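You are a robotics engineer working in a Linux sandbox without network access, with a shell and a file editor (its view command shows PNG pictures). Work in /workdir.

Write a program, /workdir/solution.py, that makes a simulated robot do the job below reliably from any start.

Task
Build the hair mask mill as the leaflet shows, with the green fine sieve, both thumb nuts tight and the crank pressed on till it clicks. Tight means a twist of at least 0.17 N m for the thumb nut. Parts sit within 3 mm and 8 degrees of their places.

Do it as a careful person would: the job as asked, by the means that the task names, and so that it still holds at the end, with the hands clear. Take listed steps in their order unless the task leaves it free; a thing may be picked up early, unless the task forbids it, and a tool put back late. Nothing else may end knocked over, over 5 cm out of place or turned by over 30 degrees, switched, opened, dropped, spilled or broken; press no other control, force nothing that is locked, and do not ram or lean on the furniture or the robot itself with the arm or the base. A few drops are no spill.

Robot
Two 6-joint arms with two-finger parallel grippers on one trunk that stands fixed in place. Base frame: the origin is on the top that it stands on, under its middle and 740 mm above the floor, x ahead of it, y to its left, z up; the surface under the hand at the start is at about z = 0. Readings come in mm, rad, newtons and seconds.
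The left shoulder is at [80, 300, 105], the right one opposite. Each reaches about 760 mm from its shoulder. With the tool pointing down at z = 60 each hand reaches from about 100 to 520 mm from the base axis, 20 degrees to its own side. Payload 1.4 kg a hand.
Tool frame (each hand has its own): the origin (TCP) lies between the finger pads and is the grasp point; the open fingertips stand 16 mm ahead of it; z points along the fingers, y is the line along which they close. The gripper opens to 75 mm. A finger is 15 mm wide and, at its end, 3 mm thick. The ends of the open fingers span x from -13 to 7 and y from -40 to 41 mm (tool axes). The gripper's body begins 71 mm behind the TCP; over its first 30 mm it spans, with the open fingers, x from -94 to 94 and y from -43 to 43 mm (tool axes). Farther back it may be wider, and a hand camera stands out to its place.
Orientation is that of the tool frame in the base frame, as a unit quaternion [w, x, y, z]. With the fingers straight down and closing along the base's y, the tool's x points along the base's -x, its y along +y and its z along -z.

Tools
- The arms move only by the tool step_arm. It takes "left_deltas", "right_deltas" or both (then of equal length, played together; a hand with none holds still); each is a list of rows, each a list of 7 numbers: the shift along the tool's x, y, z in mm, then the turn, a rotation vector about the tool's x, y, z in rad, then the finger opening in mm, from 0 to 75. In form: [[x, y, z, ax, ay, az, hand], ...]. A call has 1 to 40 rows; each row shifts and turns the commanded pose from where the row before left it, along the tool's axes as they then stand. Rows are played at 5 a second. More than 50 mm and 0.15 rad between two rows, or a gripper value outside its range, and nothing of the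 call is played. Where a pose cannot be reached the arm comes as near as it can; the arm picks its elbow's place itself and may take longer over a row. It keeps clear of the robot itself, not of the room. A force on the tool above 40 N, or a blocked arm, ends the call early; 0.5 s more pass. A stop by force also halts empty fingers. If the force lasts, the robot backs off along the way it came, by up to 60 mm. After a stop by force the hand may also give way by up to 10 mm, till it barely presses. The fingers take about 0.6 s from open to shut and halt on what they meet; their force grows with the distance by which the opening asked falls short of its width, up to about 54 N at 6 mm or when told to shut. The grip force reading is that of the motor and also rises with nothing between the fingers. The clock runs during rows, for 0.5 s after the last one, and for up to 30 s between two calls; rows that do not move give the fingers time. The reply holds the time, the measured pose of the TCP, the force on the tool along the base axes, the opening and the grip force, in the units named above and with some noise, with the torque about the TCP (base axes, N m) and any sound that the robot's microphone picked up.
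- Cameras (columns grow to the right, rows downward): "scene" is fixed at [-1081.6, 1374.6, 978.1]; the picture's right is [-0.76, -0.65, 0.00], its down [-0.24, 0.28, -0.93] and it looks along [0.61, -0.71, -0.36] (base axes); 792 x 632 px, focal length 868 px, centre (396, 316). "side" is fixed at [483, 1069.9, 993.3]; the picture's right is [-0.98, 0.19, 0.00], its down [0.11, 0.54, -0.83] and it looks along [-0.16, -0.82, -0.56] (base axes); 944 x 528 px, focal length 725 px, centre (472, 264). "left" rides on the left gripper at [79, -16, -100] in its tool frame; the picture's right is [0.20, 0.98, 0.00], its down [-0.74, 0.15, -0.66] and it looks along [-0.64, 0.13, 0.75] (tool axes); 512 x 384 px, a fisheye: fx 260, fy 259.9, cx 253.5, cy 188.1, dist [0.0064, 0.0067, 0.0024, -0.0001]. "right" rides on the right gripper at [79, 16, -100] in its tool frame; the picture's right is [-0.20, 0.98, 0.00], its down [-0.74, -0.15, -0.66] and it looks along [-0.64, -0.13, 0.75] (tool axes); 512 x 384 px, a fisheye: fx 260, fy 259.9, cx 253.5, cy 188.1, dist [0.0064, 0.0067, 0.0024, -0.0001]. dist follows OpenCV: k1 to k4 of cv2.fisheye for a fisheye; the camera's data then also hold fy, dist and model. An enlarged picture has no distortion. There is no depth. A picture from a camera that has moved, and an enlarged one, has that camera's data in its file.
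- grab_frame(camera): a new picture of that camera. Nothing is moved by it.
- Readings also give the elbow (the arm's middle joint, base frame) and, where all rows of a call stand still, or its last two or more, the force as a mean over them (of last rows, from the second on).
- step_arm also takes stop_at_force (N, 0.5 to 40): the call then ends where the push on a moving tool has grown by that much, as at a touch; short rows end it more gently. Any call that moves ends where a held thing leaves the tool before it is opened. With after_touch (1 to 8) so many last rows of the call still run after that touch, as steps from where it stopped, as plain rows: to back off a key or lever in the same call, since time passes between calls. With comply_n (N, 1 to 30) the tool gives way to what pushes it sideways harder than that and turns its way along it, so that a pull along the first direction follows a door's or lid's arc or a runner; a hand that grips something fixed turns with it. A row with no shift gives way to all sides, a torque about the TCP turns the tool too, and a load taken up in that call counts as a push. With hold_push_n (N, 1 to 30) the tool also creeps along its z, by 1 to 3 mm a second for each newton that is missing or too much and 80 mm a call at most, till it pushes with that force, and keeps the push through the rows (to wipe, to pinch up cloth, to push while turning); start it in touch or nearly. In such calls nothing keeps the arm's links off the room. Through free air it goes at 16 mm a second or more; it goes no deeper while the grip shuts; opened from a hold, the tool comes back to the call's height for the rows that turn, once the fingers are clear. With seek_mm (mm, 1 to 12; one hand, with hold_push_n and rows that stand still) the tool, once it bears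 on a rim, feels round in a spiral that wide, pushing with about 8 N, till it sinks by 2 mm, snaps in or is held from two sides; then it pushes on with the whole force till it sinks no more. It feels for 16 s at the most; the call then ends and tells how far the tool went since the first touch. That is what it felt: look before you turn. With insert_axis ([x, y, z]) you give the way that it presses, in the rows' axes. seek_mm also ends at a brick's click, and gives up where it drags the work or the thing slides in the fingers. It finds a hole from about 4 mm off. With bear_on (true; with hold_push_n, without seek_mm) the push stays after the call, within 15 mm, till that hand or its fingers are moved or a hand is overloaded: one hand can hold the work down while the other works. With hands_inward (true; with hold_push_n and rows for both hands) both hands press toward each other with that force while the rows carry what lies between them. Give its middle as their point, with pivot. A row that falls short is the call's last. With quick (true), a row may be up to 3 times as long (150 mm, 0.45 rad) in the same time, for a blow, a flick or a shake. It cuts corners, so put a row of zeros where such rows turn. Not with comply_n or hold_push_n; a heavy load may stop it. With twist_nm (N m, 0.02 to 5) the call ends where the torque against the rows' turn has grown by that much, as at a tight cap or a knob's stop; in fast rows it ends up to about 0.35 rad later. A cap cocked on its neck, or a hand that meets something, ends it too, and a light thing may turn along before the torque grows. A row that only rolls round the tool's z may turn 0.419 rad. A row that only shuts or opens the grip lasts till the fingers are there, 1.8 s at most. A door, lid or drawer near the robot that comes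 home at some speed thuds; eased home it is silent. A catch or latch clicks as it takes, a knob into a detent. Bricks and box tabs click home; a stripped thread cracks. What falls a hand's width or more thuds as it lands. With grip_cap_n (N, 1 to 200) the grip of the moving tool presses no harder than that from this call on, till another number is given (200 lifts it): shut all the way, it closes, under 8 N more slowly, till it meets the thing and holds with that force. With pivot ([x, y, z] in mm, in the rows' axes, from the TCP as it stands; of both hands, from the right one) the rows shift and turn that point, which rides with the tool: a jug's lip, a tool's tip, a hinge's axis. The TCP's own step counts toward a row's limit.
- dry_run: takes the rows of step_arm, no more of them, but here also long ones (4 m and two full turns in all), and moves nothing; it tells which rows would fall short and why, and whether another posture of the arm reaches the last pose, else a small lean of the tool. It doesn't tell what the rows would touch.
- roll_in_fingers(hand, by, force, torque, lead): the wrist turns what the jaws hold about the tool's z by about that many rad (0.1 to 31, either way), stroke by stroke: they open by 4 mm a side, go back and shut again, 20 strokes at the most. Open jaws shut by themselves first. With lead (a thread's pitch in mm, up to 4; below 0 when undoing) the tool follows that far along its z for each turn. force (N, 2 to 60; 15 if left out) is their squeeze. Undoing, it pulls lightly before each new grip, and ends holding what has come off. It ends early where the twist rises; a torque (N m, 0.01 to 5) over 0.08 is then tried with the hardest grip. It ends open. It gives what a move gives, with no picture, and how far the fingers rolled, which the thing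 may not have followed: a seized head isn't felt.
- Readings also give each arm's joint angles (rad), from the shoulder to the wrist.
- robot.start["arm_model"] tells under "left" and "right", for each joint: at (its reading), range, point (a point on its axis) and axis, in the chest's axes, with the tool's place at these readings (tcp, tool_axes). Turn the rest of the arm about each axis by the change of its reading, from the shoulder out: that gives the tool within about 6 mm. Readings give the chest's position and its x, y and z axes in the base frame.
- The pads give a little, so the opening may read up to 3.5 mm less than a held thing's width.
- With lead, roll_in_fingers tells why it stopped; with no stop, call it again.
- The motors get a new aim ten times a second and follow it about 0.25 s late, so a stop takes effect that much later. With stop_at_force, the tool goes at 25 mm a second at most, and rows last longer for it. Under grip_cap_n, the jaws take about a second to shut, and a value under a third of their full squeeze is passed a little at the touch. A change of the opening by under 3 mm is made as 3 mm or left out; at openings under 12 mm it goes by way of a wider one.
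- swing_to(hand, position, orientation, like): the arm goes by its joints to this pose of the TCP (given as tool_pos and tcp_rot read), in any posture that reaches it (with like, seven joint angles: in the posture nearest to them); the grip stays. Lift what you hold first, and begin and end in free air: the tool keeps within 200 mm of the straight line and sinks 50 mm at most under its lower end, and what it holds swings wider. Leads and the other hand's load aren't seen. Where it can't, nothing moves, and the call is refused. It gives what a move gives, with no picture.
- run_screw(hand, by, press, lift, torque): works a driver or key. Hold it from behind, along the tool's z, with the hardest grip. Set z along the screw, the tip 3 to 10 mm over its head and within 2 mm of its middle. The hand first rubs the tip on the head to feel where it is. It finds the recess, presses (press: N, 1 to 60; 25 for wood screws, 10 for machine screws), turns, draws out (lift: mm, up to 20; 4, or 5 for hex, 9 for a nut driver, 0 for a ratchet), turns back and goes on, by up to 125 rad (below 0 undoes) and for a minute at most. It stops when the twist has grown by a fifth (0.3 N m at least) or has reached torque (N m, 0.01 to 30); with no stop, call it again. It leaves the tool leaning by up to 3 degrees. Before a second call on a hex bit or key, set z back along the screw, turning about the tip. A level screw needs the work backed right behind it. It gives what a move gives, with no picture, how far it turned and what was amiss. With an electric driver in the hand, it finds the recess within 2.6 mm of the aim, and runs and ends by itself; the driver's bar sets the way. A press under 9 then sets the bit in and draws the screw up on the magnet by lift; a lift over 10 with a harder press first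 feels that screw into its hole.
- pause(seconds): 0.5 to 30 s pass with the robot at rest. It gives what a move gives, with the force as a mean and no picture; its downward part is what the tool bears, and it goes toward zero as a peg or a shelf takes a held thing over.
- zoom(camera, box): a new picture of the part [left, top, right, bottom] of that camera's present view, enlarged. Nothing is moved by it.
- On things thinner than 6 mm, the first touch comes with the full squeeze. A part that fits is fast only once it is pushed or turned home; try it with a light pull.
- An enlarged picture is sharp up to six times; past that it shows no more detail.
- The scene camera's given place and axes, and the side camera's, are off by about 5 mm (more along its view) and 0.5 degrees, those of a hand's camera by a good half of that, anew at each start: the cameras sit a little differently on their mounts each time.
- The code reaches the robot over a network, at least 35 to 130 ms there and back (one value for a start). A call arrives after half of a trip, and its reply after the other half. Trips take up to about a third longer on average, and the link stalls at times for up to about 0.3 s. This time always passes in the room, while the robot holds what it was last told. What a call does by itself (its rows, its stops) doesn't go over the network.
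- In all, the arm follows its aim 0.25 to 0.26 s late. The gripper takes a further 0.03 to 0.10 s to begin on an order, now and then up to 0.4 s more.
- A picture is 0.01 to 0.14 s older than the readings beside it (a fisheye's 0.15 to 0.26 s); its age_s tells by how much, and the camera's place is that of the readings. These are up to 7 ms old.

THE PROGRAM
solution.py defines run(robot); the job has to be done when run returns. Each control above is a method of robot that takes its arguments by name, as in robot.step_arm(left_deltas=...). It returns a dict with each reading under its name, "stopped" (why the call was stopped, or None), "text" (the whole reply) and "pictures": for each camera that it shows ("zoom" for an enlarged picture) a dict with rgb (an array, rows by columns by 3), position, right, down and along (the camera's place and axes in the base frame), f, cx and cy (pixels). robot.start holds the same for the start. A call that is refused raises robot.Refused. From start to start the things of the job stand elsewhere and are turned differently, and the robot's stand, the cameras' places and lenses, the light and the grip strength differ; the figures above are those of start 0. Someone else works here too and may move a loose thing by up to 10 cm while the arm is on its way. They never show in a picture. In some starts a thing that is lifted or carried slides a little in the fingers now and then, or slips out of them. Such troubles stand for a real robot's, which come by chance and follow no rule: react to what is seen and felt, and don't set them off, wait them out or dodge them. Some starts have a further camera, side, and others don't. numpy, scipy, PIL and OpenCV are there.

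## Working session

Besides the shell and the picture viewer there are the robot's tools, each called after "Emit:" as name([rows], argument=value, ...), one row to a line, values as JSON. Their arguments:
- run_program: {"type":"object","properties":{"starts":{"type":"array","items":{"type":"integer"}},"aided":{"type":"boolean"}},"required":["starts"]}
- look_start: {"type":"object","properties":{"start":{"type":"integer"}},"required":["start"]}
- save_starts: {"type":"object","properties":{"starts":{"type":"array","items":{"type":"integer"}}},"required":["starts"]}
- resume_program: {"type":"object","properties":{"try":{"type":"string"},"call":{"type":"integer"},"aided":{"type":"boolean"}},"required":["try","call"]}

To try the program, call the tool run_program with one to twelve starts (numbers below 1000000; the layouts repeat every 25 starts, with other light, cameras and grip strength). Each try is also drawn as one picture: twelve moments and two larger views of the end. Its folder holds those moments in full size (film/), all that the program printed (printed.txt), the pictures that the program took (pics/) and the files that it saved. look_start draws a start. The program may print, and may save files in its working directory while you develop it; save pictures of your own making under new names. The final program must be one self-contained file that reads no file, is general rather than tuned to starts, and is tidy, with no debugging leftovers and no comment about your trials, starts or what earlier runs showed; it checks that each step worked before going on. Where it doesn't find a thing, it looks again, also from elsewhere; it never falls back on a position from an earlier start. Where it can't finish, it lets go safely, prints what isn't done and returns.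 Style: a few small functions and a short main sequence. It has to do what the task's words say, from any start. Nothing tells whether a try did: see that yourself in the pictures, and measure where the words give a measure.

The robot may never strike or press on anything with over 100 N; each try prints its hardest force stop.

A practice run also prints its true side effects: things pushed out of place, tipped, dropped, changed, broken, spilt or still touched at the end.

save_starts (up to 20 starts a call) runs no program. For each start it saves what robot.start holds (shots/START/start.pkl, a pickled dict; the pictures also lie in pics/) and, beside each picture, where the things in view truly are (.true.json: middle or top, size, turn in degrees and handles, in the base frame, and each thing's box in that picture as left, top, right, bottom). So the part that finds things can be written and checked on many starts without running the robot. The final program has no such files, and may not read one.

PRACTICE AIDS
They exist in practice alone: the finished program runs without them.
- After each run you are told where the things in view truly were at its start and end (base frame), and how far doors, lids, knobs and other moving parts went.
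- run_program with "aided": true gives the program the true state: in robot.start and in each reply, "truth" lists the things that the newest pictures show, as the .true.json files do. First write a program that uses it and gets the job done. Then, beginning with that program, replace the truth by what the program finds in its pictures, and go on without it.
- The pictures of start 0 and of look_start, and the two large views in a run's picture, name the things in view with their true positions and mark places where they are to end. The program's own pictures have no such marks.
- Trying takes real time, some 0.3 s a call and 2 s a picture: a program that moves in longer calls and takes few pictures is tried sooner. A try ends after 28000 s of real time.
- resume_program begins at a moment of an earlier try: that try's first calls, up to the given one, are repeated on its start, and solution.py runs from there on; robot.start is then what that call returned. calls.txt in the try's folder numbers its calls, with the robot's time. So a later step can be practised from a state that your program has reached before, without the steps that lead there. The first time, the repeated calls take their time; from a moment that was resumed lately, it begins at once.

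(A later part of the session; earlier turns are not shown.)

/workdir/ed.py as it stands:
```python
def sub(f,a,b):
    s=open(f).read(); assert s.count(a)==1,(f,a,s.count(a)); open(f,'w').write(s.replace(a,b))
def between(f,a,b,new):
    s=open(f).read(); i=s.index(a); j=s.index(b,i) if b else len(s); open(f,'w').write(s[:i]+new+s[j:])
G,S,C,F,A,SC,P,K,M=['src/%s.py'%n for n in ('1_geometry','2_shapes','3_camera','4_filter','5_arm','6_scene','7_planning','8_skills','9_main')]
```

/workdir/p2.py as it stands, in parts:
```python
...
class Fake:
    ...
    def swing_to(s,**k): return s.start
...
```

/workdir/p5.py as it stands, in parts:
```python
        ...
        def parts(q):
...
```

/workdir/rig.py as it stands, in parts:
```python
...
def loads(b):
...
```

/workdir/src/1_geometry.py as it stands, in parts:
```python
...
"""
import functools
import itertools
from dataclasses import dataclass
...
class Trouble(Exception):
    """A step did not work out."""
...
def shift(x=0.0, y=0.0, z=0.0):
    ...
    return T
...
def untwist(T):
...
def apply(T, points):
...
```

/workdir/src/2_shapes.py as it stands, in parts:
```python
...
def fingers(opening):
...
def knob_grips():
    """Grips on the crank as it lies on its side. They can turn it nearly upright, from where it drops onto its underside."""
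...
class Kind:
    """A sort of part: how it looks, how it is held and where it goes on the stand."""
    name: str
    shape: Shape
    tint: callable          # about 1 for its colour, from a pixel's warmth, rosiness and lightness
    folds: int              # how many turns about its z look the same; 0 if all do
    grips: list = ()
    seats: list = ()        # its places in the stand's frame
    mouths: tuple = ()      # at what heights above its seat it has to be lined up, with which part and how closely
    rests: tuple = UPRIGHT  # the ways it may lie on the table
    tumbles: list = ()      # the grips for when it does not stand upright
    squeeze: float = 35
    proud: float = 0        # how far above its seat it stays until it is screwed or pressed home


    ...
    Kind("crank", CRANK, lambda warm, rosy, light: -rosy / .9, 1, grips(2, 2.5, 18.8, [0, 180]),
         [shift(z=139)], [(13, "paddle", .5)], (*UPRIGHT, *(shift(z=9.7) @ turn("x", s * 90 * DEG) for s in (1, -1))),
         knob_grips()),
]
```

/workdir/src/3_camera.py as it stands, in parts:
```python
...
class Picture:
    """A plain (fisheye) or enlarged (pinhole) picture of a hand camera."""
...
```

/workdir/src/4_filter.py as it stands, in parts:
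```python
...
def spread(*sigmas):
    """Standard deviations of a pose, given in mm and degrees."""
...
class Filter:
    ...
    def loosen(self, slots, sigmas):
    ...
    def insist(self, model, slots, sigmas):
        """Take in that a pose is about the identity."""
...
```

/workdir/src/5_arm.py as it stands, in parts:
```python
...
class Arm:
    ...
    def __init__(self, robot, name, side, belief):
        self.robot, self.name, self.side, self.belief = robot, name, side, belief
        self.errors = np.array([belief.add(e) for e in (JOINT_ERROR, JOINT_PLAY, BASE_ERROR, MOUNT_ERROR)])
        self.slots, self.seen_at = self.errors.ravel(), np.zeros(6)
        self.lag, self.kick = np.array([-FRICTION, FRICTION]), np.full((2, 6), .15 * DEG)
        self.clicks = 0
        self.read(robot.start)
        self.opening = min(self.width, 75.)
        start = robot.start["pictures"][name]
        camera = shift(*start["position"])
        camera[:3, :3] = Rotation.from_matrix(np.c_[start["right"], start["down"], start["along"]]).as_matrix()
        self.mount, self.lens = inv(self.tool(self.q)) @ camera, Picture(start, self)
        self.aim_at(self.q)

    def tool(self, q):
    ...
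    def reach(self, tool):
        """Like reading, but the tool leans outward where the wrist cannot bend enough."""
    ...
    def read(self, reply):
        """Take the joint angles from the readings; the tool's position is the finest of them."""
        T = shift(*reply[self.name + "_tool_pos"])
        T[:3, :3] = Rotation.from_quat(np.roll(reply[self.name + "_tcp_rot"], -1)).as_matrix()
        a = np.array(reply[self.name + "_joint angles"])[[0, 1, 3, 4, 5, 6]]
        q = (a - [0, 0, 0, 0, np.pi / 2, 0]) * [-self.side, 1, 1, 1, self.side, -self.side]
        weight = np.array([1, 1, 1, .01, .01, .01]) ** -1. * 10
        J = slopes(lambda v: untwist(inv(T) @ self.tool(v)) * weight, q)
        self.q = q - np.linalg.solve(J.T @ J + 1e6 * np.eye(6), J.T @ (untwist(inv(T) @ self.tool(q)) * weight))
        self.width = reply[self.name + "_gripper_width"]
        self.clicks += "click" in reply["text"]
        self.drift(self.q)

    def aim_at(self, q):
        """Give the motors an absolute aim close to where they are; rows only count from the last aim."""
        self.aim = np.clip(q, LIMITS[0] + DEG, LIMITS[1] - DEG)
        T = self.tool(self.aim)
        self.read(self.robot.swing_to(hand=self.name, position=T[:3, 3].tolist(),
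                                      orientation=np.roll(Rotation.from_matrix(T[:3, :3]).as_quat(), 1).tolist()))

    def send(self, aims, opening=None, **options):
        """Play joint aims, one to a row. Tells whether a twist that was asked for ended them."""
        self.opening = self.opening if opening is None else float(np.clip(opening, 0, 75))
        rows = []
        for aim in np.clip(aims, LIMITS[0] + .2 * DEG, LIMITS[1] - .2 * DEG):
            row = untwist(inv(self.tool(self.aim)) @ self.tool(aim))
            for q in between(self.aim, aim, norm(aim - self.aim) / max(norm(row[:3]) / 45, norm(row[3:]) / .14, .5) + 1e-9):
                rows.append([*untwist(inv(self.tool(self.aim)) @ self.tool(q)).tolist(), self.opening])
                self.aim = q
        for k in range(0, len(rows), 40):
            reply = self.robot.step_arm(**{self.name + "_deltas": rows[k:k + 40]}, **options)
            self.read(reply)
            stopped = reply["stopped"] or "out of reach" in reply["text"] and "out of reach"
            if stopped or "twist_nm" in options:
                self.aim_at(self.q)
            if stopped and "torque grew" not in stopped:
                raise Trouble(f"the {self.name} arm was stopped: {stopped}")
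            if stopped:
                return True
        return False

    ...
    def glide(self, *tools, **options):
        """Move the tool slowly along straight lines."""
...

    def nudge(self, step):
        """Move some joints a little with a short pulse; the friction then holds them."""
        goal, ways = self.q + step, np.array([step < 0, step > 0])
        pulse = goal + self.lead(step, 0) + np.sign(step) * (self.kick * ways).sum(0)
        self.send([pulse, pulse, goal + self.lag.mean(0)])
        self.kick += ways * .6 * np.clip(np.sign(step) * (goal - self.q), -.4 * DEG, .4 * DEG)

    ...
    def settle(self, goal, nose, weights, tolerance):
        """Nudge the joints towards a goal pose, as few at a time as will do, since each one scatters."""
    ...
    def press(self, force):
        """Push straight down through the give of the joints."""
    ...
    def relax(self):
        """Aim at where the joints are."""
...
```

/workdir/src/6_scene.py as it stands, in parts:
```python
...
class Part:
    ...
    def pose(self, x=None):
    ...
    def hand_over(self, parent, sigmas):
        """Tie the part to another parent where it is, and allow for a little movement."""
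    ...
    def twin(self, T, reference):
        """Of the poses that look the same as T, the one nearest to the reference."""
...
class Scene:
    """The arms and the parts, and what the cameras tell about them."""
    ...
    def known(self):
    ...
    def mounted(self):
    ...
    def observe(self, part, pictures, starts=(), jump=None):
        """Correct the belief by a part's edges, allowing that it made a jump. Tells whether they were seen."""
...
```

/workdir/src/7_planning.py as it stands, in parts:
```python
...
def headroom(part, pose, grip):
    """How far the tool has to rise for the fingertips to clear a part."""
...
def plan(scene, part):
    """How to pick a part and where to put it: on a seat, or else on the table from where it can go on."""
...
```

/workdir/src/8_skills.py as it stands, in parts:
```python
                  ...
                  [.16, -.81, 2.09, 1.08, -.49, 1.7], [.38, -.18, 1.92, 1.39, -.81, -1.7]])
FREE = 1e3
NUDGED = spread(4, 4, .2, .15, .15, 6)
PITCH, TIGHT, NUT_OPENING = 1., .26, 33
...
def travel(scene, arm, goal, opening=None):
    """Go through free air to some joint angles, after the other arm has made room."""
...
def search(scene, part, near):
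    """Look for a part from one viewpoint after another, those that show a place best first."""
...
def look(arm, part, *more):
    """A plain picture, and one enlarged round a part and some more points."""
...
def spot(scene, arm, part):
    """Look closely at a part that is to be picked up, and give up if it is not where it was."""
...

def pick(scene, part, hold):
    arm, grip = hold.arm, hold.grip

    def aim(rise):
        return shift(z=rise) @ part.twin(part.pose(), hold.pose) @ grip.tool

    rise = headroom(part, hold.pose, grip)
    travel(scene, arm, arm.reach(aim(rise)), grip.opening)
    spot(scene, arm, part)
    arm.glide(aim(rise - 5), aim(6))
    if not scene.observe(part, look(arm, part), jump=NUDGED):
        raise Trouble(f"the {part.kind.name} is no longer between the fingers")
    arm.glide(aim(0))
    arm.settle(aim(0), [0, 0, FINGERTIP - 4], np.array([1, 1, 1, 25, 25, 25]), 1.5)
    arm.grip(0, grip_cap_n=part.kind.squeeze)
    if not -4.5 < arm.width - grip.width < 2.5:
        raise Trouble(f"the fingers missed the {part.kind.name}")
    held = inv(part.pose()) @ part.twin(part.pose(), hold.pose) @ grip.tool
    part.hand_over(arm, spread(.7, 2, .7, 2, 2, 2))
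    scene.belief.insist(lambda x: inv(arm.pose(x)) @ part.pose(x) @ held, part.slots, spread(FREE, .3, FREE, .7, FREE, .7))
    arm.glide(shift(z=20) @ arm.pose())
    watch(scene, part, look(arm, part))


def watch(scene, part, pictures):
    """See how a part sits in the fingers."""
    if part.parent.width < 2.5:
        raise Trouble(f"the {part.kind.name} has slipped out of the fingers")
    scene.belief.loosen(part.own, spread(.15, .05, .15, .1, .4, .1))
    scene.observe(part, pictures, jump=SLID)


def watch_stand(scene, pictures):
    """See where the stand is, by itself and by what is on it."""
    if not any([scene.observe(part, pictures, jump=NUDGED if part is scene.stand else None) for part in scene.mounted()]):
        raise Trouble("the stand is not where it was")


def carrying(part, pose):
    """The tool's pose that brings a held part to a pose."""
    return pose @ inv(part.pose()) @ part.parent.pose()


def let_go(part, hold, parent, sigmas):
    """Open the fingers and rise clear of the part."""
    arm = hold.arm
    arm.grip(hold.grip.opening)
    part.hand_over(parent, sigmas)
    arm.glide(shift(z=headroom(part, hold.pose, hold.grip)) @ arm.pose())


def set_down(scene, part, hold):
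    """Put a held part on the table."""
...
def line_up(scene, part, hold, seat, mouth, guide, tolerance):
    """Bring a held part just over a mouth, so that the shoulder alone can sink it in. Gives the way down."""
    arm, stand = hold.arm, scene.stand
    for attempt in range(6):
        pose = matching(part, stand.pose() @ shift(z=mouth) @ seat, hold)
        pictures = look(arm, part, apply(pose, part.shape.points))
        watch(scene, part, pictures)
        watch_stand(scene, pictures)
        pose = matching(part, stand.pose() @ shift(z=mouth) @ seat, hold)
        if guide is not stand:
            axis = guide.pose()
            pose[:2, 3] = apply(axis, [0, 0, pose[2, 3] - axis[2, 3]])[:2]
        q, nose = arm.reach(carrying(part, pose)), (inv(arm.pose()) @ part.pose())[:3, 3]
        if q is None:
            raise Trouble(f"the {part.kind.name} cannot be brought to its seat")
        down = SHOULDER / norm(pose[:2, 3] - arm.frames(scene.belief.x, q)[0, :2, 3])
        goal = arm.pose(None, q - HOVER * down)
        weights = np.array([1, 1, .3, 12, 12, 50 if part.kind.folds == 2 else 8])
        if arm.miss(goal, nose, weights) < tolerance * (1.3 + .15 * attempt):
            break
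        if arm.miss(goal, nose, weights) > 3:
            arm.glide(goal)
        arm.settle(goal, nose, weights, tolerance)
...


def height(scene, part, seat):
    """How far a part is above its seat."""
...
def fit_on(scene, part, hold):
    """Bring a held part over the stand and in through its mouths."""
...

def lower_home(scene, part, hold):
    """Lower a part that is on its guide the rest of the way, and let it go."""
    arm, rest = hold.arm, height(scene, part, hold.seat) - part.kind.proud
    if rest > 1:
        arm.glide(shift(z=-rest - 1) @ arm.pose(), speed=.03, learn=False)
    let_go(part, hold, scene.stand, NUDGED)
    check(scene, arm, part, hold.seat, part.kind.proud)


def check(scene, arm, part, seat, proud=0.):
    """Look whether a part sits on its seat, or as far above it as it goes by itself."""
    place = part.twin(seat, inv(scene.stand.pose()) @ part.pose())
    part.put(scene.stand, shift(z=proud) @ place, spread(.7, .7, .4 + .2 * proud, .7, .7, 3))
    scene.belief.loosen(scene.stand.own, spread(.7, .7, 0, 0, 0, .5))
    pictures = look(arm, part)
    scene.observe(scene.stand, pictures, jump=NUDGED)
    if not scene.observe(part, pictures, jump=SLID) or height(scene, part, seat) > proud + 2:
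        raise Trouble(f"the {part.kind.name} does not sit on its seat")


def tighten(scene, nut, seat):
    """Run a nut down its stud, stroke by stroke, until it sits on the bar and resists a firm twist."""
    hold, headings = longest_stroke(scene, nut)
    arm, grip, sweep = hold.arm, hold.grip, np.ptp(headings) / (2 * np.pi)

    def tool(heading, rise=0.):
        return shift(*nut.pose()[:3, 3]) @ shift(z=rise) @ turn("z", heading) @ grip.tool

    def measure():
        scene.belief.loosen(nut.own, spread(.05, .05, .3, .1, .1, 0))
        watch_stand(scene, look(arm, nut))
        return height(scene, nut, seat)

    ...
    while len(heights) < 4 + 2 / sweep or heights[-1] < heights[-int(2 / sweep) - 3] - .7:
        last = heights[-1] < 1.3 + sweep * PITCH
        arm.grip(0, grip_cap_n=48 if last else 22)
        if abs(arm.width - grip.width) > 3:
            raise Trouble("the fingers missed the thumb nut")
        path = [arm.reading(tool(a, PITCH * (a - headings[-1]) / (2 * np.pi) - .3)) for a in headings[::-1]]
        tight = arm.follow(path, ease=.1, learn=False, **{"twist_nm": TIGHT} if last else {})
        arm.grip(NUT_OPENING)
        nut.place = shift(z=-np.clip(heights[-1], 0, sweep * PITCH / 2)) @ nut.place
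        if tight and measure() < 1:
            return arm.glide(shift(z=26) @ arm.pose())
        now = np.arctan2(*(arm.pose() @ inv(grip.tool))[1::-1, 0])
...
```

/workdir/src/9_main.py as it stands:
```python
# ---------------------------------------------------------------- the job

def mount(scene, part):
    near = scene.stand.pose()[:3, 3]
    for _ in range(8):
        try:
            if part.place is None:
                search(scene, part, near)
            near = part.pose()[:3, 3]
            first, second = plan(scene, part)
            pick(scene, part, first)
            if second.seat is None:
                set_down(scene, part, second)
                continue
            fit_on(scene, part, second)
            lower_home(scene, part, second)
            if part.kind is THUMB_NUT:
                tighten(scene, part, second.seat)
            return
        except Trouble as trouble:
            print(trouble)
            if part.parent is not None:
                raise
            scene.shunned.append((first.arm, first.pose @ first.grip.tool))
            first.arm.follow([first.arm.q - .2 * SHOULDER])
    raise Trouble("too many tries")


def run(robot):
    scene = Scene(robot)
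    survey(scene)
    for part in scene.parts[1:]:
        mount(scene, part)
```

```bash
cd /workdir; cat lay.py; python lay.py | cut -c1-220 | head -40; ls pics | head -50
```

```text
import json,glob,pickle,sys
import numpy as np
def things(s):
    T={}
    for f in glob.glob(f'shots/{s}/pics/*.true.json'):
        for t in json.load(open(f))['things']:
            T[(t['name'],tuple(t['centre']))]=t
    return list(T.values())
if __name__=='__main__':
  for s in range(28):
    d=pickle.load(open(f'shots/{s}/start.pkl','rb'))
    print('==',s,{c:np.round(p['position']).tolist() for c,p in d['pictures'].items()})
    print('   ','; '.join(f"{t['name']} {t['centre'][0]:.0f},{t['centre'][1]:.0f},{t['centre'][2]:.0f} y{t['yaw']:.0f}"+(f" t{t['tilt']}" if t['tilt'] else '') for t in sorted(things(s),key=lambda t:t['name']) if 'comb' not in t['name']))
== 0 {'scene': [-1082.0, 1375.0, 978.0], 'right': [322.0, -278.0, 224.0], 'left': [320.0, 278.0, 217.0], 'side': [483.0, 1070.0, 993.0]}
    bridge bar 432,-259,5 y-106; brush back 291,212,16 y-90; brush frame 423,403,4 y2; catch cup 164,-223,29 y136; crank 446,-52,10 y73 t90; fine sieve 154,-471,13 y179; mill hopper 317,-454,23 y9; mill paddle 310,-587,3
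== 1 {'scene': [580.0, 962.0, 1193.0], 'right': [322.0, -277.0, 228.0], 'left': [320.0, 278.0, 221.0], 'side': [-1614.0, 1884.0, 1540.0]}
    bridge bar 205,150,5 y-160; brush back 291,412,16 y-90; catch cup 136,-164,29 y-172; coarse sieve 266,-152,13 y-90; crank 414,173,10 y-119 t90; fine sieve 380,-202,13 y85; mill hopper 411,-319,23 y153; mill paddle 14
== 2 {'scene': [-863.0, 1278.0, 1396.0], 'right': [322.0, -277.0, 223.0], 'left': [320.0, 278.0, 207.0], 'side': [582.0, 174.0, 1394.0]}
    bridge bar 424,11,5 y-81; brush back 291,412,16 y-90; catch cup 449,-147,29 y-85; coarse sieve 266,-152,13 y-90; crank 192,5,10 y-124 t90; fine sieve 357,-136,13 y-85; mill hopper 406,-269,23 y-22; mill paddle 234,-4
== 3 {'scene': [469.0, -572.0, 1357.0], 'right': [320.0, -283.0, 226.0], 'left': [320.0, 279.0, 218.0], 'side': [-1338.0, 1394.0, 466.0]}
    bridge bar 471,-493,5 y103; brush back 291,112,16 y-90; brush cushion 283,303,6 y-5; brush frame 423,303,4 y2; catch cup 125,-530,29 y61; crank 431,-156,10 y-138 t90; fine sieve 120,-634,13 y-141; mill hopper 376,-55
== 4 {'scene': [566.0, 914.0, 1236.0], 'right': [321.0, -279.0, 223.0], 'left': [320.0, 277.0, 215.0], 'side': [-1293.0, 1480.0, 1531.0]}
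    bridge bar 375,-185,5 y92; brush back 291,412,16 y-90; catch cup 137,-25,29 y90; coarse sieve 266,-152,13 y-90; crank 468,-36,10 y173 t90; fine sieve 481,-329,13 y-45; mill hopper 200,-249,23 y175; mill paddle 307,-4
== 5 {'scene': [-889.0, 1684.0, 1017.0], 'right': [321.0, -279.0, 224.0], 'left': [320.0, 277.0, 216.0], 'side': [-1768.0, 1961.0, 1423.0]}
    bridge bar 432,11,5 y-101; brush back 241,462,16 y-90; catch cup 347,-347,29 y-127; crank 432,287,10 y-54 t90; fine sieve 280,-197,13 y-53; leaflet 583,-72,133 y-90; leaflet 583,518,133 y-90; mill hopper 28,-126,23 y
== 6 {'scene': [-1217.0, 1478.0, 1034.0], 'right': [321.0, -279.0, 223.0], 'left': [320.0, 277.0, 214.0], 'side': [-208.0, 1404.0, 1309.0]}
    bridge bar 449,91,5 y-54; brush back 291,412,16 y-90; catch cup 381,-147,29 y62; coarse sieve 266,-152,13 y-90; crank 139,47,10 y-74 t90; fine sieve 186,-104,13 y4; mill hopper 292,-316,23 y92; mill paddle 160,-349,3
== 7 {'scene': [-1073.0, 1178.0, 1400.0], 'right': [322.0, -278.0, 222.0], 'left': [320.0, 278.0, 214.0], 'side': [567.0, -40.0, 1398.0]}
    bridge bar 453,62,5 y-132; brush back 291,412,16 y-90; catch cup 157,3,29 y-150; coarse sieve 266,-152,13 y-90; crank 449,-78,10 y-91 t90; fine sieve 227,-303,13 y-98; mill hopper 461,-352,23 y-83; mill paddle 349,-4
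== 8 {'scene': [422.0, 620.0, 1468.0], 'right': [322.0, -278.0, 223.0], 'left': [321.0, 278.0, 215.0], 'side': [-1646.0, 2379.0, 447.0]}
    bridge bar 191,23,5 y-104; brush back 291,412,16 y-90; catch cup 483,-397,29 y73; coarse sieve 266,-152,13 y-90; crank 471,171,10 y137 t90; fine sieve 326,-430,13 y-76; mill hopper 406,-207,23 y-71; mill paddle 179,-
== 9 {'scene': [299.0, -336.0, 1427.0], 'right': [320.0, -278.0, 225.0], 'left': [319.0, 277.0, 208.0], 'side': [-1228.0, 1051.0, 1429.0]}
    bridge bar 364,-27,5 y-101; catch cup 119,0,29 y74; crank 304,162,10 y98 t90; fine sieve 228,107,13 y-73; leaflet 534,418,133 y-90; leaflet 505,-139,133 y-90; mill hopper 251,-305,23 y-11; mill paddle 409,-427,36 y12
== 10 {'scene': [605.0, 1506.0, 352.0], 'right': [322.0, -278.0, 223.0], 'left': [319.0, 278.0, 215.0], 'side': [-642.0, 2265.0, 405.0]}
    bridge bar 460,-84,5 y-61; brush back 291,412,16 y-90; catch cup 478,-407,29 y-52; coarse sieve 266,-152,13 y-90; crank 477,86,10 y108 t90; fine sieve 204,63,13 y107; leaflet 633,-122,133 y-90; mill hopper 350,-268,2
== 11 {'scene': [381.0, -387.0, 1436.0], 'right': [322.0, -278.0, 223.0], 'left': [320.0, 279.0, 214.0], 'side': [-1465.0, 2344.0, 708.0]}
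    bridge bar 435,-44,5 y98; brush back 291,312,16 y-90; catch cup 425,-405,29 y-35; coarse sieve 266,-252,13 y-90; crank 545,79,10 y-119 t90; fine sieve 302,90,13 y179; mill hopper 205,-86,23 y88; mill paddle 199,-392,
== 12 {'scene': [-787.0, 1621.0, 1126.0], 'right': [321.0, -279.0, 224.0], 'left': [321.0, 278.0, 218.0], 'side': [-1115.0, 2522.0, 938.0]}
    bridge bar 225,230,5 y143; brush back 241,462,16 y-90; catch cup 236,-353,29 y83; crank 358,232,10 y168 t90; fine sieve 126,-75,13 y-5; leaflet 566,-119,133 y-91; mill hopper 344,-197,23 y-17; mill paddle 105,-172,36
== 13 {'scene': [-595.0, 1303.0, 1466.0], 'right': [322.0, -278.0, 223.0], 'left': [321.0, 277.0, 214.0], 'side': [352.0, 722.0, 1465.0]}
    bridge bar 417,80,5 y100; brush back 241,462,16 y-90; catch cup 428,-329,29 y-8; crank 184,46,10 y-100 t90; fine sieve 328,-80,13 y-168; leaflet 583,-72,133 y-90; mill hopper 304,-209,23 y-6; mill paddle 160,-258,36 
== 14 {'scene': [-1184.0, 1613.0, 1251.0], 'right': [320.0, -278.0, 230.0], 'left': [320.0, 278.0, 230.0], 'side': [575.0, 556.0, 1308.0]}
    bridge bar 145,9,5 y-23; brush back 291,212,16 y-90; brush frame 423,403,4 y2; catch cup 216,-153,29 y93; crank 459,-69,10 y109 t90; fine sieve 456,-284,13 y86; mill hopper 367,-453,23 y11; mill paddle 65,-418,36 y11
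== 15 {'scene': [-842.0, 1774.0, 892.0], 'right': [322.0, -278.0, 223.0], 'left': [320.0, 278.0, 209.0], 'side': [-931.0, 2648.0, 702.0]}
    bridge bar 200,196,5 y3; brush back 291,462,16 y-90; catch cup 435,270,29 y-167; coarse sieve 266,-102,13 y-90; crank 427,-10,10 y-51 t90; fine sieve 129,-112,13 y79; mill hopper 264,-242,23 y1; mill paddle 456,-244,
== 16 {'scene': [-587.0, 1672.0, 939.0], 'right': [321.0, -278.0, 222.0], 'left': [320.0, 278.0, 214.0], 'side': [-1588.0, 1351.0, 720.0]}
    bridge bar 171,28,5 y-68; brush back 291,362,16 y-90; catch cup 441,61,29 y-57; coarse sieve 266,-202,13 y-90; crank 206,162,10 y-70 t90; fine sieve 355,-195,13 y-92; mill hopper 310,-305,23 y-3; mill paddle 495,-441
== 17 {'scene': [182.0, 1666.0, 416.0], 'right': [322.0, -278.0, 223.0], 'left': [321.0, 278.0, 220.0], 'side': [-1408.0, 1275.0, 1551.0]}
    bridge bar 405,110,5 y-135; brush back 291,312,16 y-90; catch cup 180,-46,29 y88; coarse sieve 266,-252,13 y-90; crank 199,105,10 y-135 t90; fine sieve 428,-255,13 y154; mill hopper 335,-387,23 y154; mill paddle 175,
== 18 {'scene': [492.0, 533.0, 1413.0], 'right': [320.0, -279.0, 225.0], 'left': [320.0, 277.0, 217.0], 'side': [-1437.0, 1144.0, 1111.0]}
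    bridge bar 179,66,5 y158; brush back 291,312,16 y-90; catch cup 393,-245,29 y171; coarse sieve 266,-252,13 y-90; crank 192,-90,10 y-71 t90; fine sieve 446,-3,13 y-50; mill hopper 408,-379,23 y-39; mill paddle 146,-35
== 19 {'scene': [-81.0, -18.0, 641.0], 'right': [322.0, -278.0, 223.0], 'left': [321.0, 277.0, 215.0], 'side': [-72.0, 1339.0, 1227.0]}
    bridge bar 238,-111,5 y98; brush back 291,312,16 y-90; catch cup 340,-308,29 y7; coarse sieve 266,-252,13 y-90; crank 484,-42,10 y-73 t90; fine sieve 199,-444,13 y-18; mill hopper 387,-456,23 y-25; mill paddle 460,-2
a.png
leaf.png
m_right.png
m_scene.png
z0.png
z1.png
z2.png
```

```bash
cd /workdir; grep -h '!!' runs/0[12]*/log.txt | cut -c1-330 | head -30; grep -c swing_to runs/023_start22/calls.txt; grep -B1 swing_to runs/023_start22/calls.txt | head -20; python - <<'E'
import json,numpy as np
np.set_printoptions(precision=2,suppress=True,linewidth=200)
for r in ('017','023'):
    L=[json.loads(l) for l in open(f'/workdir/runs/{r}_start22/nudges.txt')]
    for l in L[::12]: print(r,l[0],np.array(l[4]).mean(0),np.ptp(l[4],axis=0)/2,np.array(l[3]).mean(0))
E
grep -v "obs " runs/023_start22/log.txt | sed -n 76,104p | cut -c1-200
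```

```text
 165     !! step_arm ["right hand out of reach, approached as far as the arm can: row 4 (row 4: the arm would meet the robot's body; short by 3.0 mm and 0.0 rad)", "right joints allow a turn about the tool's z of: [0.0, -0.698]"]
 141     !! step_arm ["right hand out of reach, approached as far as the arm can: row 4 (row 4: the arm would meet the robot's body; short by 7.0 mm and 0.0 rad)", "right joints allow a turn about the tool's z of: [1.396, 0.0]"]
 147     !! step_arm ["right hand out of reach, approached as far as the arm can: row 4 (row 4: the arm would meet the robot's body; short by 5.0 mm and 0.0 rad)", "right joints allow a turn about the tool's z of: [0.0, -2.443]"]
 153     !! step_arm ["right hand out of reach, approached as far as the arm can: row 4 (row 4: the arm would meet the robot's body; short by 9.0 mm and 0.0 rad)", "right joints allow a turn about the tool's z of: [0.0, -0.698]"]
 160     !! step_arm ["right hand out of reach, approached as far as the arm can: row 4 (row 4: the arm would meet the robot's body; short by 9.0 mm and 0.0 rad)", "right joints allow a turn about the tool's z of: [0.873, 0.0]"]
 166     !! step_arm ["right hand out of reach, approached as far as the arm can: row 4 (row 4: the arm would meet the robot's body; short by 8.0 mm and 0.0 rad)", "right joints allow a turn about the tool's z of: [1.571, -2.793]"]
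 172     !! step_arm ["right hand out of reach, approached as far as the arm can: row 4 (row 4: the arm would meet the robot's body; short by 8.0 mm and 0.0 rad)", "right joints allow a turn about the tool's z of: [0.0, -0.698]"]
 140     !! step_arm ["right hand out of reach, approached as far as the arm can: row 6 (row 6: the arm would meet the robot's body; short by 3.0 mm and 0.0 rad)", "right joints allow a turn about the tool's z of: [0.0, -0.349]"]
 324 !! step_arm ["right joints allow a turn about the tool's z of: [2.443, -1.92]", 'stopped in row 13 (right hand): the torque grew by the amount asked; the commanded pose is now the measured one']
 370    !! step_arm ["right joints allow a turn about the tool's z of: [3.316, -1.047]", 'stopped in row 6 (right hand): the torque grew by the amount asked; the commanded pose is now the measured one']
 531     !! step_arm ["right joints allow a turn about the tool's z of: [3.142, -1.047]", 'stopped in row 7 (right hand): the torque grew by the amount asked; the commanded pose is now the measured one']
 648 !! grab_frame ['taken'] ['taken']
 650 !! grab_frame ['taken'] ['taken']
 652 !! grab_frame ['taken'] ['taken']
 654 !! grab_frame ['taken'] ['taken']
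 655  !! step_arm ['heard: snap'] ['heard']
 656 !! grab_frame ['taken'] ['taken']
 658 !! grab_frame ['taken'] ['taken']
 660 !! grab_frame ['taken'] ['taken']
 662 !! grab_frame ['taken'] ['taken']
 664 !! grab_frame ['taken'] ['taken']
 666 !! grab_frame ['taken'] ['taken']
 668 !! grab_frame ['taken'] ['taken']
 670 !! grab_frame ['taken'] ['taken']
 672 !! grab_frame ['taken'] ['taken']
 674 !! grab_frame ['taken'] ['taken']
 678  !! grab_frame ['taken'] ['taken']
 679  !! zoom ['3.36 times; it has an f, cx and cy of its own'] ['3.36 times; it has an f, cx and cy of its own']
10
1 0.8 s swing_to
2 1.5 s swing_to
--
140 242.5 s step_arm
141 243.3 s swing_to
--
352 585.5 s step_arm
353 586.3 s swing_to
--
361 606.2 s step_arm
362 607.0 s swing_to
--
370 619.7 s step_arm
371 620.5 s swing_to
--
504 849.9 s step_arm
505 850.7 s swing_to
--
513 868.2 s step_arm
514 869.0 s swing_to
017 right [-0.03  0.05 -0.16 -0.17  0.02  0.11] [0.39 0.7  0.87 0.86 0.8  0.73] [0.15 0.15 0.15 0.15 0.15 0.15]
017 left [ 0.09  0.29 -0.36  0.16  0.1  -0.08] [0.21 1.04 0.91 0.79 0.97 0.77] [0.15 0.39 0.15 0.15 0.15 0.17]
023 right [-0.07 -0.03 -0.28  0.01 -0.07 -0.08] [0.34 0.71 0.87 0.83 0.72 0.77] [0.15 0.14 0.14 0.07 0.23 0.45]
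023 right [-0.13  0.03  0.04 -0.14  0.07 -0.07] [0.35 0.88 0.81 0.8  0.69 0.74] [0.15 0.37 0.26 0.07 0.23 0.31]
023 right [ 0.08 -0.1  -0.08 -0.26 -0.06  0.15] [0.32 0.91 0.93 0.98 0.77 0.7 ] [0.15 0.37 0.32 0.07 0.23 0.34]
023 right [ 0.08 -0.1  -0.08 -0.26 -0.06  0.15] [0.32 0.91 0.93 0.98 0.77 0.7 ] [0.15 0.16 0.37 0.07 0.24 0.31]
023 right [ 0.08 -0.1  -0.08 -0.26 -0.06  0.15] [0.32 0.91 0.93 0.98 0.77 0.7 ] [0.15 0.16 0.37 0.07 0.24 0.31]
 353  follow right [ 0.62 -0.17  1.86  1.45 -0.2   1.41] err [-1.   0.8  0.5 -0.5  2.7 -1.9] F [0.4, 0.0, -0.8]
 355  grip 33 -> 33.0 0.1
 356  follow right [ 0.73 -0.17  1.86  1.45  0.14 -1.4 ] err [-0.  -0.  -0.2 -0.1  0.1  0.1] F [0.5, 0.0, -4.1]
 358  rel thumb nut [ 0.1 -0.   0.9  0.4 -0.1 -0. ] true [232.0, -163.0, 137.0] y-48.0 t0
 360  grip 0 -> 21.4 43.8
 362  follow right [ 0.62 -0.17  1.86  1.45 -0.2   1.41] err [ 0.  -0.3 -0.1 -0.2 -0.7 -0.7] F [0.4, 0.2, 0.5]
 364  grip 33 -> 33.3 0.1
 365  follow right [ 0.73 -0.17  1.86  1.45  0.14 -1.4 ] err [ 0.1  0.4 -0.1 -0.4 -0.   0.2] F [0.0, -0.6, -0.5]
 367  rel thumb nut [ 0.  -0.   0.5  0.4 -0.1 -0. ] true [232.0, -163.0, 137.0] y147.0 t0
 369  grip 0 -> 21.8 44.1
 370    !! step_arm ["right joints allow a turn about the tool's z of: [3.316, -1.047]", 'stopped in row 6 (right hand): the torque grew by the amount asked; the commanded pose is now the measured one
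 371  follow right [ 0.62 -0.17  1.86  1.44 -0.2   1.41] err [   6.     0.1    0.    -4.3   17.9 -135.2] F [-0.1, -0.5, 0.2]
 373  grip 33 -> 32.6 0.0
 375  rel thumb nut [-0.   0.2  0.   0.5 -0.2 -0. ] true [232.0, -163.0, 137.0] y122.0 t0
 376  follow right [ 0.73 -0.15  1.75  1.47  0.11 -0.95] err [ 0.   0.2 -0.1 -0.  -0.   0. ] F [-4.2, -3.1, -5.2]
 376 MOUNT thumb nut t=625 cpu=13
 376  plan thumb nut right z[ 0.12  0.12 -0.98] y[-0.71  0.71  0.  ] at [218.  45.  -0.] c0.1 -> right z[ 0.09  0.15 -0.98] y[-0.87  0.49 -0.  ] at [233. -39. 130.] c1.1 0.6s
 376  PICK thumb nut true [216.0, 41.0, 7.0] y-21.0 t0
 376   route 3 0.6s
 377   follow right [ 1.13  0.45  1.58  0.98 -0.08  0.34] err [ 0.3 -0.4 -0.7 -0.1 -0.3 -0.1] F [-1.0, -5.3, -0.5]
 380   follow right [ 1.13  0.46  1.63  0.91 -0.08  0.35] err [-0.1 -0.3  0.   0.2  0.2  0.1] F [-1.5, -0.2, 2.9]
 383   follow right [ 1.13  0.47  1.64  0.89 -0.09  0.35] err [ 0.1 -0.1  0.1 -0.  -0.   0. ] F [1.1, 1.2, 2.4]
 383   settle 0.88 -> 0.88 in 0
 385   grip 0 -> 21.8 32.8
 386   follow right [ 1.13  0.45  1.6   0.96 -0.08  0.35] err [ 0.1  1.1 -0.   0.3  0.   0. ] F [-0.3, -0.4, -4.7]
 388  FIT_ON thumb nut true [215.0, 39.0, 20.0] y-21.0 t1
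 388   route 3 0.3s
 389   follow right [ 0.98  0.19  1.4   1.41 -0.02 -0.07] err [ 0.1 -0.1  0.  -0.2 -0.1  0. ] F [-4.8, -4.5, -3.9]
 392   follow right [ 0.98  0.18  1.45  1.37 -0.02 -0.07] err [ 0.1  0.  -0.2 -0.1 -0.1  0.1] F [2.1, 6.3, 3.1]
```

```bash
cd /workdir; mkdir -p bak/c6 && cp src/*.py bak/c6/; grep "rel thumb" runs/023_start22/log.txt | tail -4 | cut -c1-150; cat > /tmp/e.py <<'E'
from ed import *
# arm
sub(A,"""        self.clicks = 0
""","""        self.sounds = []
""")
sub(A,"""        a = np.array(reply[self.name + "_joint angles"])[[0, 1, 3, 4, 5, 6]]
        q = (a - [0, 0, 0, 0, np.pi / 2, 0]) * [-self.side, 1, 1, 1, self.side, -self.side]
""","""        self.angles = list(reply[self.name + "_joint angles"])
        q = (np.delete(self.angles, 2) - [0, 0, 0, 0, np.pi / 2, 0]) * [-self.side, 1, 1, 1, self.side, -self.side]
""")
sub(A,"""        self.clicks += "click" in reply["text"]
""","""        self.sounds += [str(reply["heard"])] if "heard" in reply else []
""")
between(A,"    def aim_at(self, q):","    def send(",'''    def reset_aim(self):
        """Tell the motors in absolute terms to stay where they are; rows only count from the last aim."""
        self.aim = np.clip(self.q, LIMITS[0] + DEG, LIMITS[1] - DEG)
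        T = self.tool(self.aim)
        with contextlib.suppress(self.robot.Refused):
            self.read(self.robot.swing_to(hand=self.name, position=T[:3, 3].tolist(), like=self.angles,
                                          orientation=np.roll(Rotation.from_matrix(T[:3, :3]).as_quat(), 1).tolist()))

''')
sub(A,"""Picture(start, self)
        self.aim_at(self.q)
""","""Picture(start, self)
        self.reset_aim()
""")
sub(A,"""                self.aim_at(self.q)
            if stopped and""","""                self.reset_aim()
            if stopped and""")
sub(A,"""    def nudge(self, step):""",'''    def rise(self, height):
        """Lift the tool straight up by a height, or as far as it goes."""
        tops = [shift(z=z) @ self.pose() for z in np.arange(height, 0, -5)]
        self.glide(*[top for top in tops if self.reach(top) is not None][:1])

    def nudge(self, step):''')
sub(G,"import functools\n","import contextlib\nimport functools\n")
sub(S,'[(13, "paddle", .5)]','[(13, "paddle", .8)]')
# skills
between(K,"def pick(scene, part, hold):","def watch(scene",'''def gripping(part, hold, rise=0.):
    """The tool's pose for a hold on a part where it is now, or straight over it."""
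    return shift(z=rise) @ part.twin(part.pose(), hold.pose) @ hold.grip.tool


def grasp(scene, part, hold):
    """Sink the open fingers round a part and shut them."""
    arm, grip = hold.arm, hold.grip
    arm.glide(gripping(part, hold))
    arm.settle(gripping(part, hold), [0, 0, FINGERTIP - 4], np.array([1, 1, 1, 25, 25, 25]), 1.5)
    arm.grip(0, grip_cap_n=part.kind.squeeze)
    if not -4.5 < arm.width - grip.width < 2.5:
        raise Trouble(f"the fingers missed the {part.kind.name}")
    held = inv(part.pose()) @ gripping(part, hold)
    part.hand_over(arm, spread(.7, 2, .7, 2, 2, 2))
    scene.belief.insist(lambda x: inv(arm.pose(x)) @ part.pose(x) @ held, part.slots, spread(FREE, .3, FREE, .7, FREE, .7))


def pick(scene, part, hold):
    """Take a part from the table."""
    arm, rise = hold.arm, headroom(part, hold.pose, hold.grip)
    travel(scene, arm, arm.reach(gripping(part, hold, rise)), hold.grip.opening)
    spot(scene, arm, part)
    arm.glide(gripping(part, hold, rise - 5), gripping(part, hold, 6))
    if not scene.observe(part, look(arm, part), jump=NUDGED):
        raise Trouble(f"the {part.kind.name} is no longer between the fingers")
    grasp(scene, part, hold)
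    arm.rise(20)
    watch(scene, part, look(arm, part))


''')
between(K,"def watch(scene","def carrying(",'''def watch(scene, part, pictures):
    """See how a part sits in the fingers."""
    if part.parent.width < EMPTY:
        raise Trouble(f"the {part.kind.name} has slipped out of the fingers")
    scene.belief.loosen(part.own, spread(.15, .05, .15, .1, .4, .1))
    scene.observe(part, pictures, jump=SLID) or scene.observe(part, pictures, jump=3 * SLID)


def watch_stand(scene, pictures):
    """See where the stand is, by itself and by what is on it."""
    if not any([scene.observe(part, pictures, jump=NUDGED if part is scene.stand else None) for part in scene.mounted()]):
        scene.stand.place = None
        raise Trouble("the stand is not where it was")


''')
sub(K,"FREE = 1e3\n","FREE, EMPTY = 1e3, 2.5\n")
sub(K,"    arm.glide(shift(z=headroom(part, hold.pose, hold.grip)) @ arm.pose())\n","    arm.rise(headroom(part, hold.pose, hold.grip))\n")
sub(K,"weights = np.array([1, 1, .3, 12, 12, 50 if part.kind.folds == 2 else 8])","weights = np.array([1, 1, .3, 12, 12, {0: 5, 2: 50}.get(part.kind.folds, 15)])")
between(K,"def lower_home(","def check(",'''def lower_home(scene, part, hold):
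    """Lower a part that is on its guide the rest of the way, and let it go."""
    arm = hold.arm

    def left():
        return height(scene, part, hold.seat) - part.kind.proud

    if left() > 1:
        arm.glide(shift(z=-left() - 1) @ arm.pose(), speed=.03, learn=False)
    if part.kind.snaps:
        press_home(scene, part, hold)
    elif left() > 4:
        arm.press(6)
    if arm.width < EMPTY or left() > 5:
        raise Trouble(f"the {part.kind.name} does not go down")
    let_go(part, hold, scene.stand, NUDGED)
    check(scene, arm, part, hold.seat, part.kind.proud)


def press_home(scene, part, hold):
    """Press a held part on, harder and harder, until it clicks."""
    arm = hold.arm
    arm.sounds.clear()
    for force in (6, 12, 17, 22, 27, 32):
        arm.press(force)
        if any("snap" in sound or "click" in sound for sound in arm.sounds):
            return arm.relax()
    arm.relax()
    raise Trouble(f"the {part.kind.name} does not click")


''')
between(K,"def check(","def tighten(",'''def check(scene, arm, part, seat, proud=0.):
    """Look whether a part sits on its seat, or as far above it as it goes by itself."""
    place = part.twin(seat, inv(scene.stand.pose()) @ part.pose())
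    part.put(scene.stand, shift(z=proud) @ place, spread(.7, .7, .4 + .2 * proud, .7, .7, 3))
    scene.belief.loosen(scene.stand.own, spread(.7, .7, 0, 0, 0, .5))
    pictures = look(arm, part)
    scene.observe(scene.stand, pictures, jump=NUDGED)
    seen = scene.observe(part, pictures, jump=SLID)
    off = untwist(inv(part.twin(scene.stand.pose() @ shift(z=proud) @ seat, part.pose())) @ part.pose())
    if not seen or off[2] > 2 or norm(off[3:5]) > 6 * DEG or abs(off[5]) > 7 * DEG:
        raise Trouble(f"the {part.kind.name} does not sit on its seat")


''')
sub(K,"""        last = heights[-1] < 1.3 + sweep * PITCH
        arm.grip(0, grip_cap_n=48 if last else 22)
""","""        arm.grip(0, grip_cap_n=48 if heights[-1] < 1.3 + sweep * PITCH else 22)
""")
sub(K,"""**{"twist_nm": TIGHT} if last else {})""","twist_nm=TIGHT)")
sub(K,"""        if tight and measure() < 1:
            return arm.glide(shift(z=26) @ arm.pose())""","""        if tight and measure() < .7:
            return arm.rise(26)""")
sub(S,"""    proud: float = 0        # how far above its seat it stays until it is screwed or pressed home
""","""    proud: float = 0        # how far above its seat it stays until it is screwed home
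    snaps: bool = False
""")
sub(S,"         knob_grips()),","         knob_grips(), snaps=True),")
open(M,'w').write('''# ---------------------------------------------------------------- the job

def retry(step, *arguments):
    """Carry out a step, up to three times."""
    for left in (2, 1, 0):
        try:
            return step(*arguments)
        except Trouble as trouble:
            if not left:
                raise
            print(f"Trying again: {trouble}.")


def recover(scene, part, first, second):
    """After a mishap, get the hand free and the part back to where it was picked, or note that it is lost."""
    arm = first.arm
    if part.parent is scene.stand and scene.stand.place is not None:
        part.hand_over(None, NUDGED)
        grasp(scene, part, second)
    if part.parent is arm and arm.width > EMPTY:
        arm.rise(45)
        return set_down(scene, part, first)
    arm.grip(first.grip.opening)
    if part.place is not None and part.pose()[2, 3] > 12 or part.parent is not None:
        part.parent = part.place = None
    arm.rise(45)


def mount(scene, part):
    """Bring a part to a seat on the stand, if need be by way of other places on the table. Gives the seat."""
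    for _ in range(10):
        for thing in (scene.stand, part):
            if thing.place is None:
                search(scene, thing)
        hold = first = second = None
        first, second = plan(scene, part)
        try:
            hold = first
            pick(scene, part, first)
            hold = second
            if second.seat is None:
                set_down(scene, part, second)
            else:
                fit_on(scene, part, second)
                lower_home(scene, part, second)
                return second.seat
        except Trouble as trouble:
            print(f"Trying again: {trouble}.")
            if hold.arm.width > EMPTY or part.parent is None:
                scene.shunned.append((hold.arm, hold.pose @ hold.grip.tool))
            retry(recover, scene, part, first, second)
    raise Trouble(f"the {part.kind.name} could not be fitted")


def fasten(scene, nut, seat):
    if scene.stand.place is None:
        search(scene, scene.stand)
    try:
        tighten(scene, nut, seat)
    except Trouble:
        for arm in scene.arms:
            if norm(arm.q - PARKED) > .1:
                arm.grip(NUT_OPENING)
                arm.rise(30)
        raise


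def withdraw(scene, arm):
    """Put down what the hand still holds, and park it."""
    for part in scene.known():
        if part.parent is arm:
            arm.glide(shift(z=-apply(part.pose(), part.shape.points)[:, 2].min()) @ arm.pose(), stop_at_force=8)
    arm.grip(max(arm.opening, arm.width + 15))
    park(scene, arm)


def run(robot):
    scene = Scene(robot)
    todo = scene.parts[1:]
    try:
        retry(survey, scene)
        while todo:
            seat = mount(scene, todo[0])
            if todo[0].kind is THUMB_NUT:
                retry(fasten, scene, todo[0], seat)
            todo.pop(0)
    except Trouble as trouble:
        print(f"Stopped: {trouble}.")
    for arm in scene.arms:
        with contextlib.suppress(Trouble):
            retry(withdraw, scene, arm)
    print("Not done: " + ", ".join(part.kind.name for part in todo) + "." if todo else "The mill is built.")
''')
E
PYTHONPATH=. python /tmp/e.py
```

```text
 510   rel thumb nut [ 0.1 -0.1  1.3  0.4 -0.   0. ] true [231.0, -42.0, 138.0] y-32.0 t0
 519   rel thumb nut [ 0.1 -0.1  0.9  0.4 -0.   0. ] true [231.0, -42.0, 137.0] y162.0 t0
 528   rel thumb nut [ 0.1 -0.1  0.5  0.4 -0.1 -0. ] true [231.0, -42.0, 137.0] y-5.0 t0
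 536   rel thumb nut [ 0.1 -0.1  0.4  0.4 -0.  -0. ] true [231.0, -42.0, 137.0] y-27.0 t0
```

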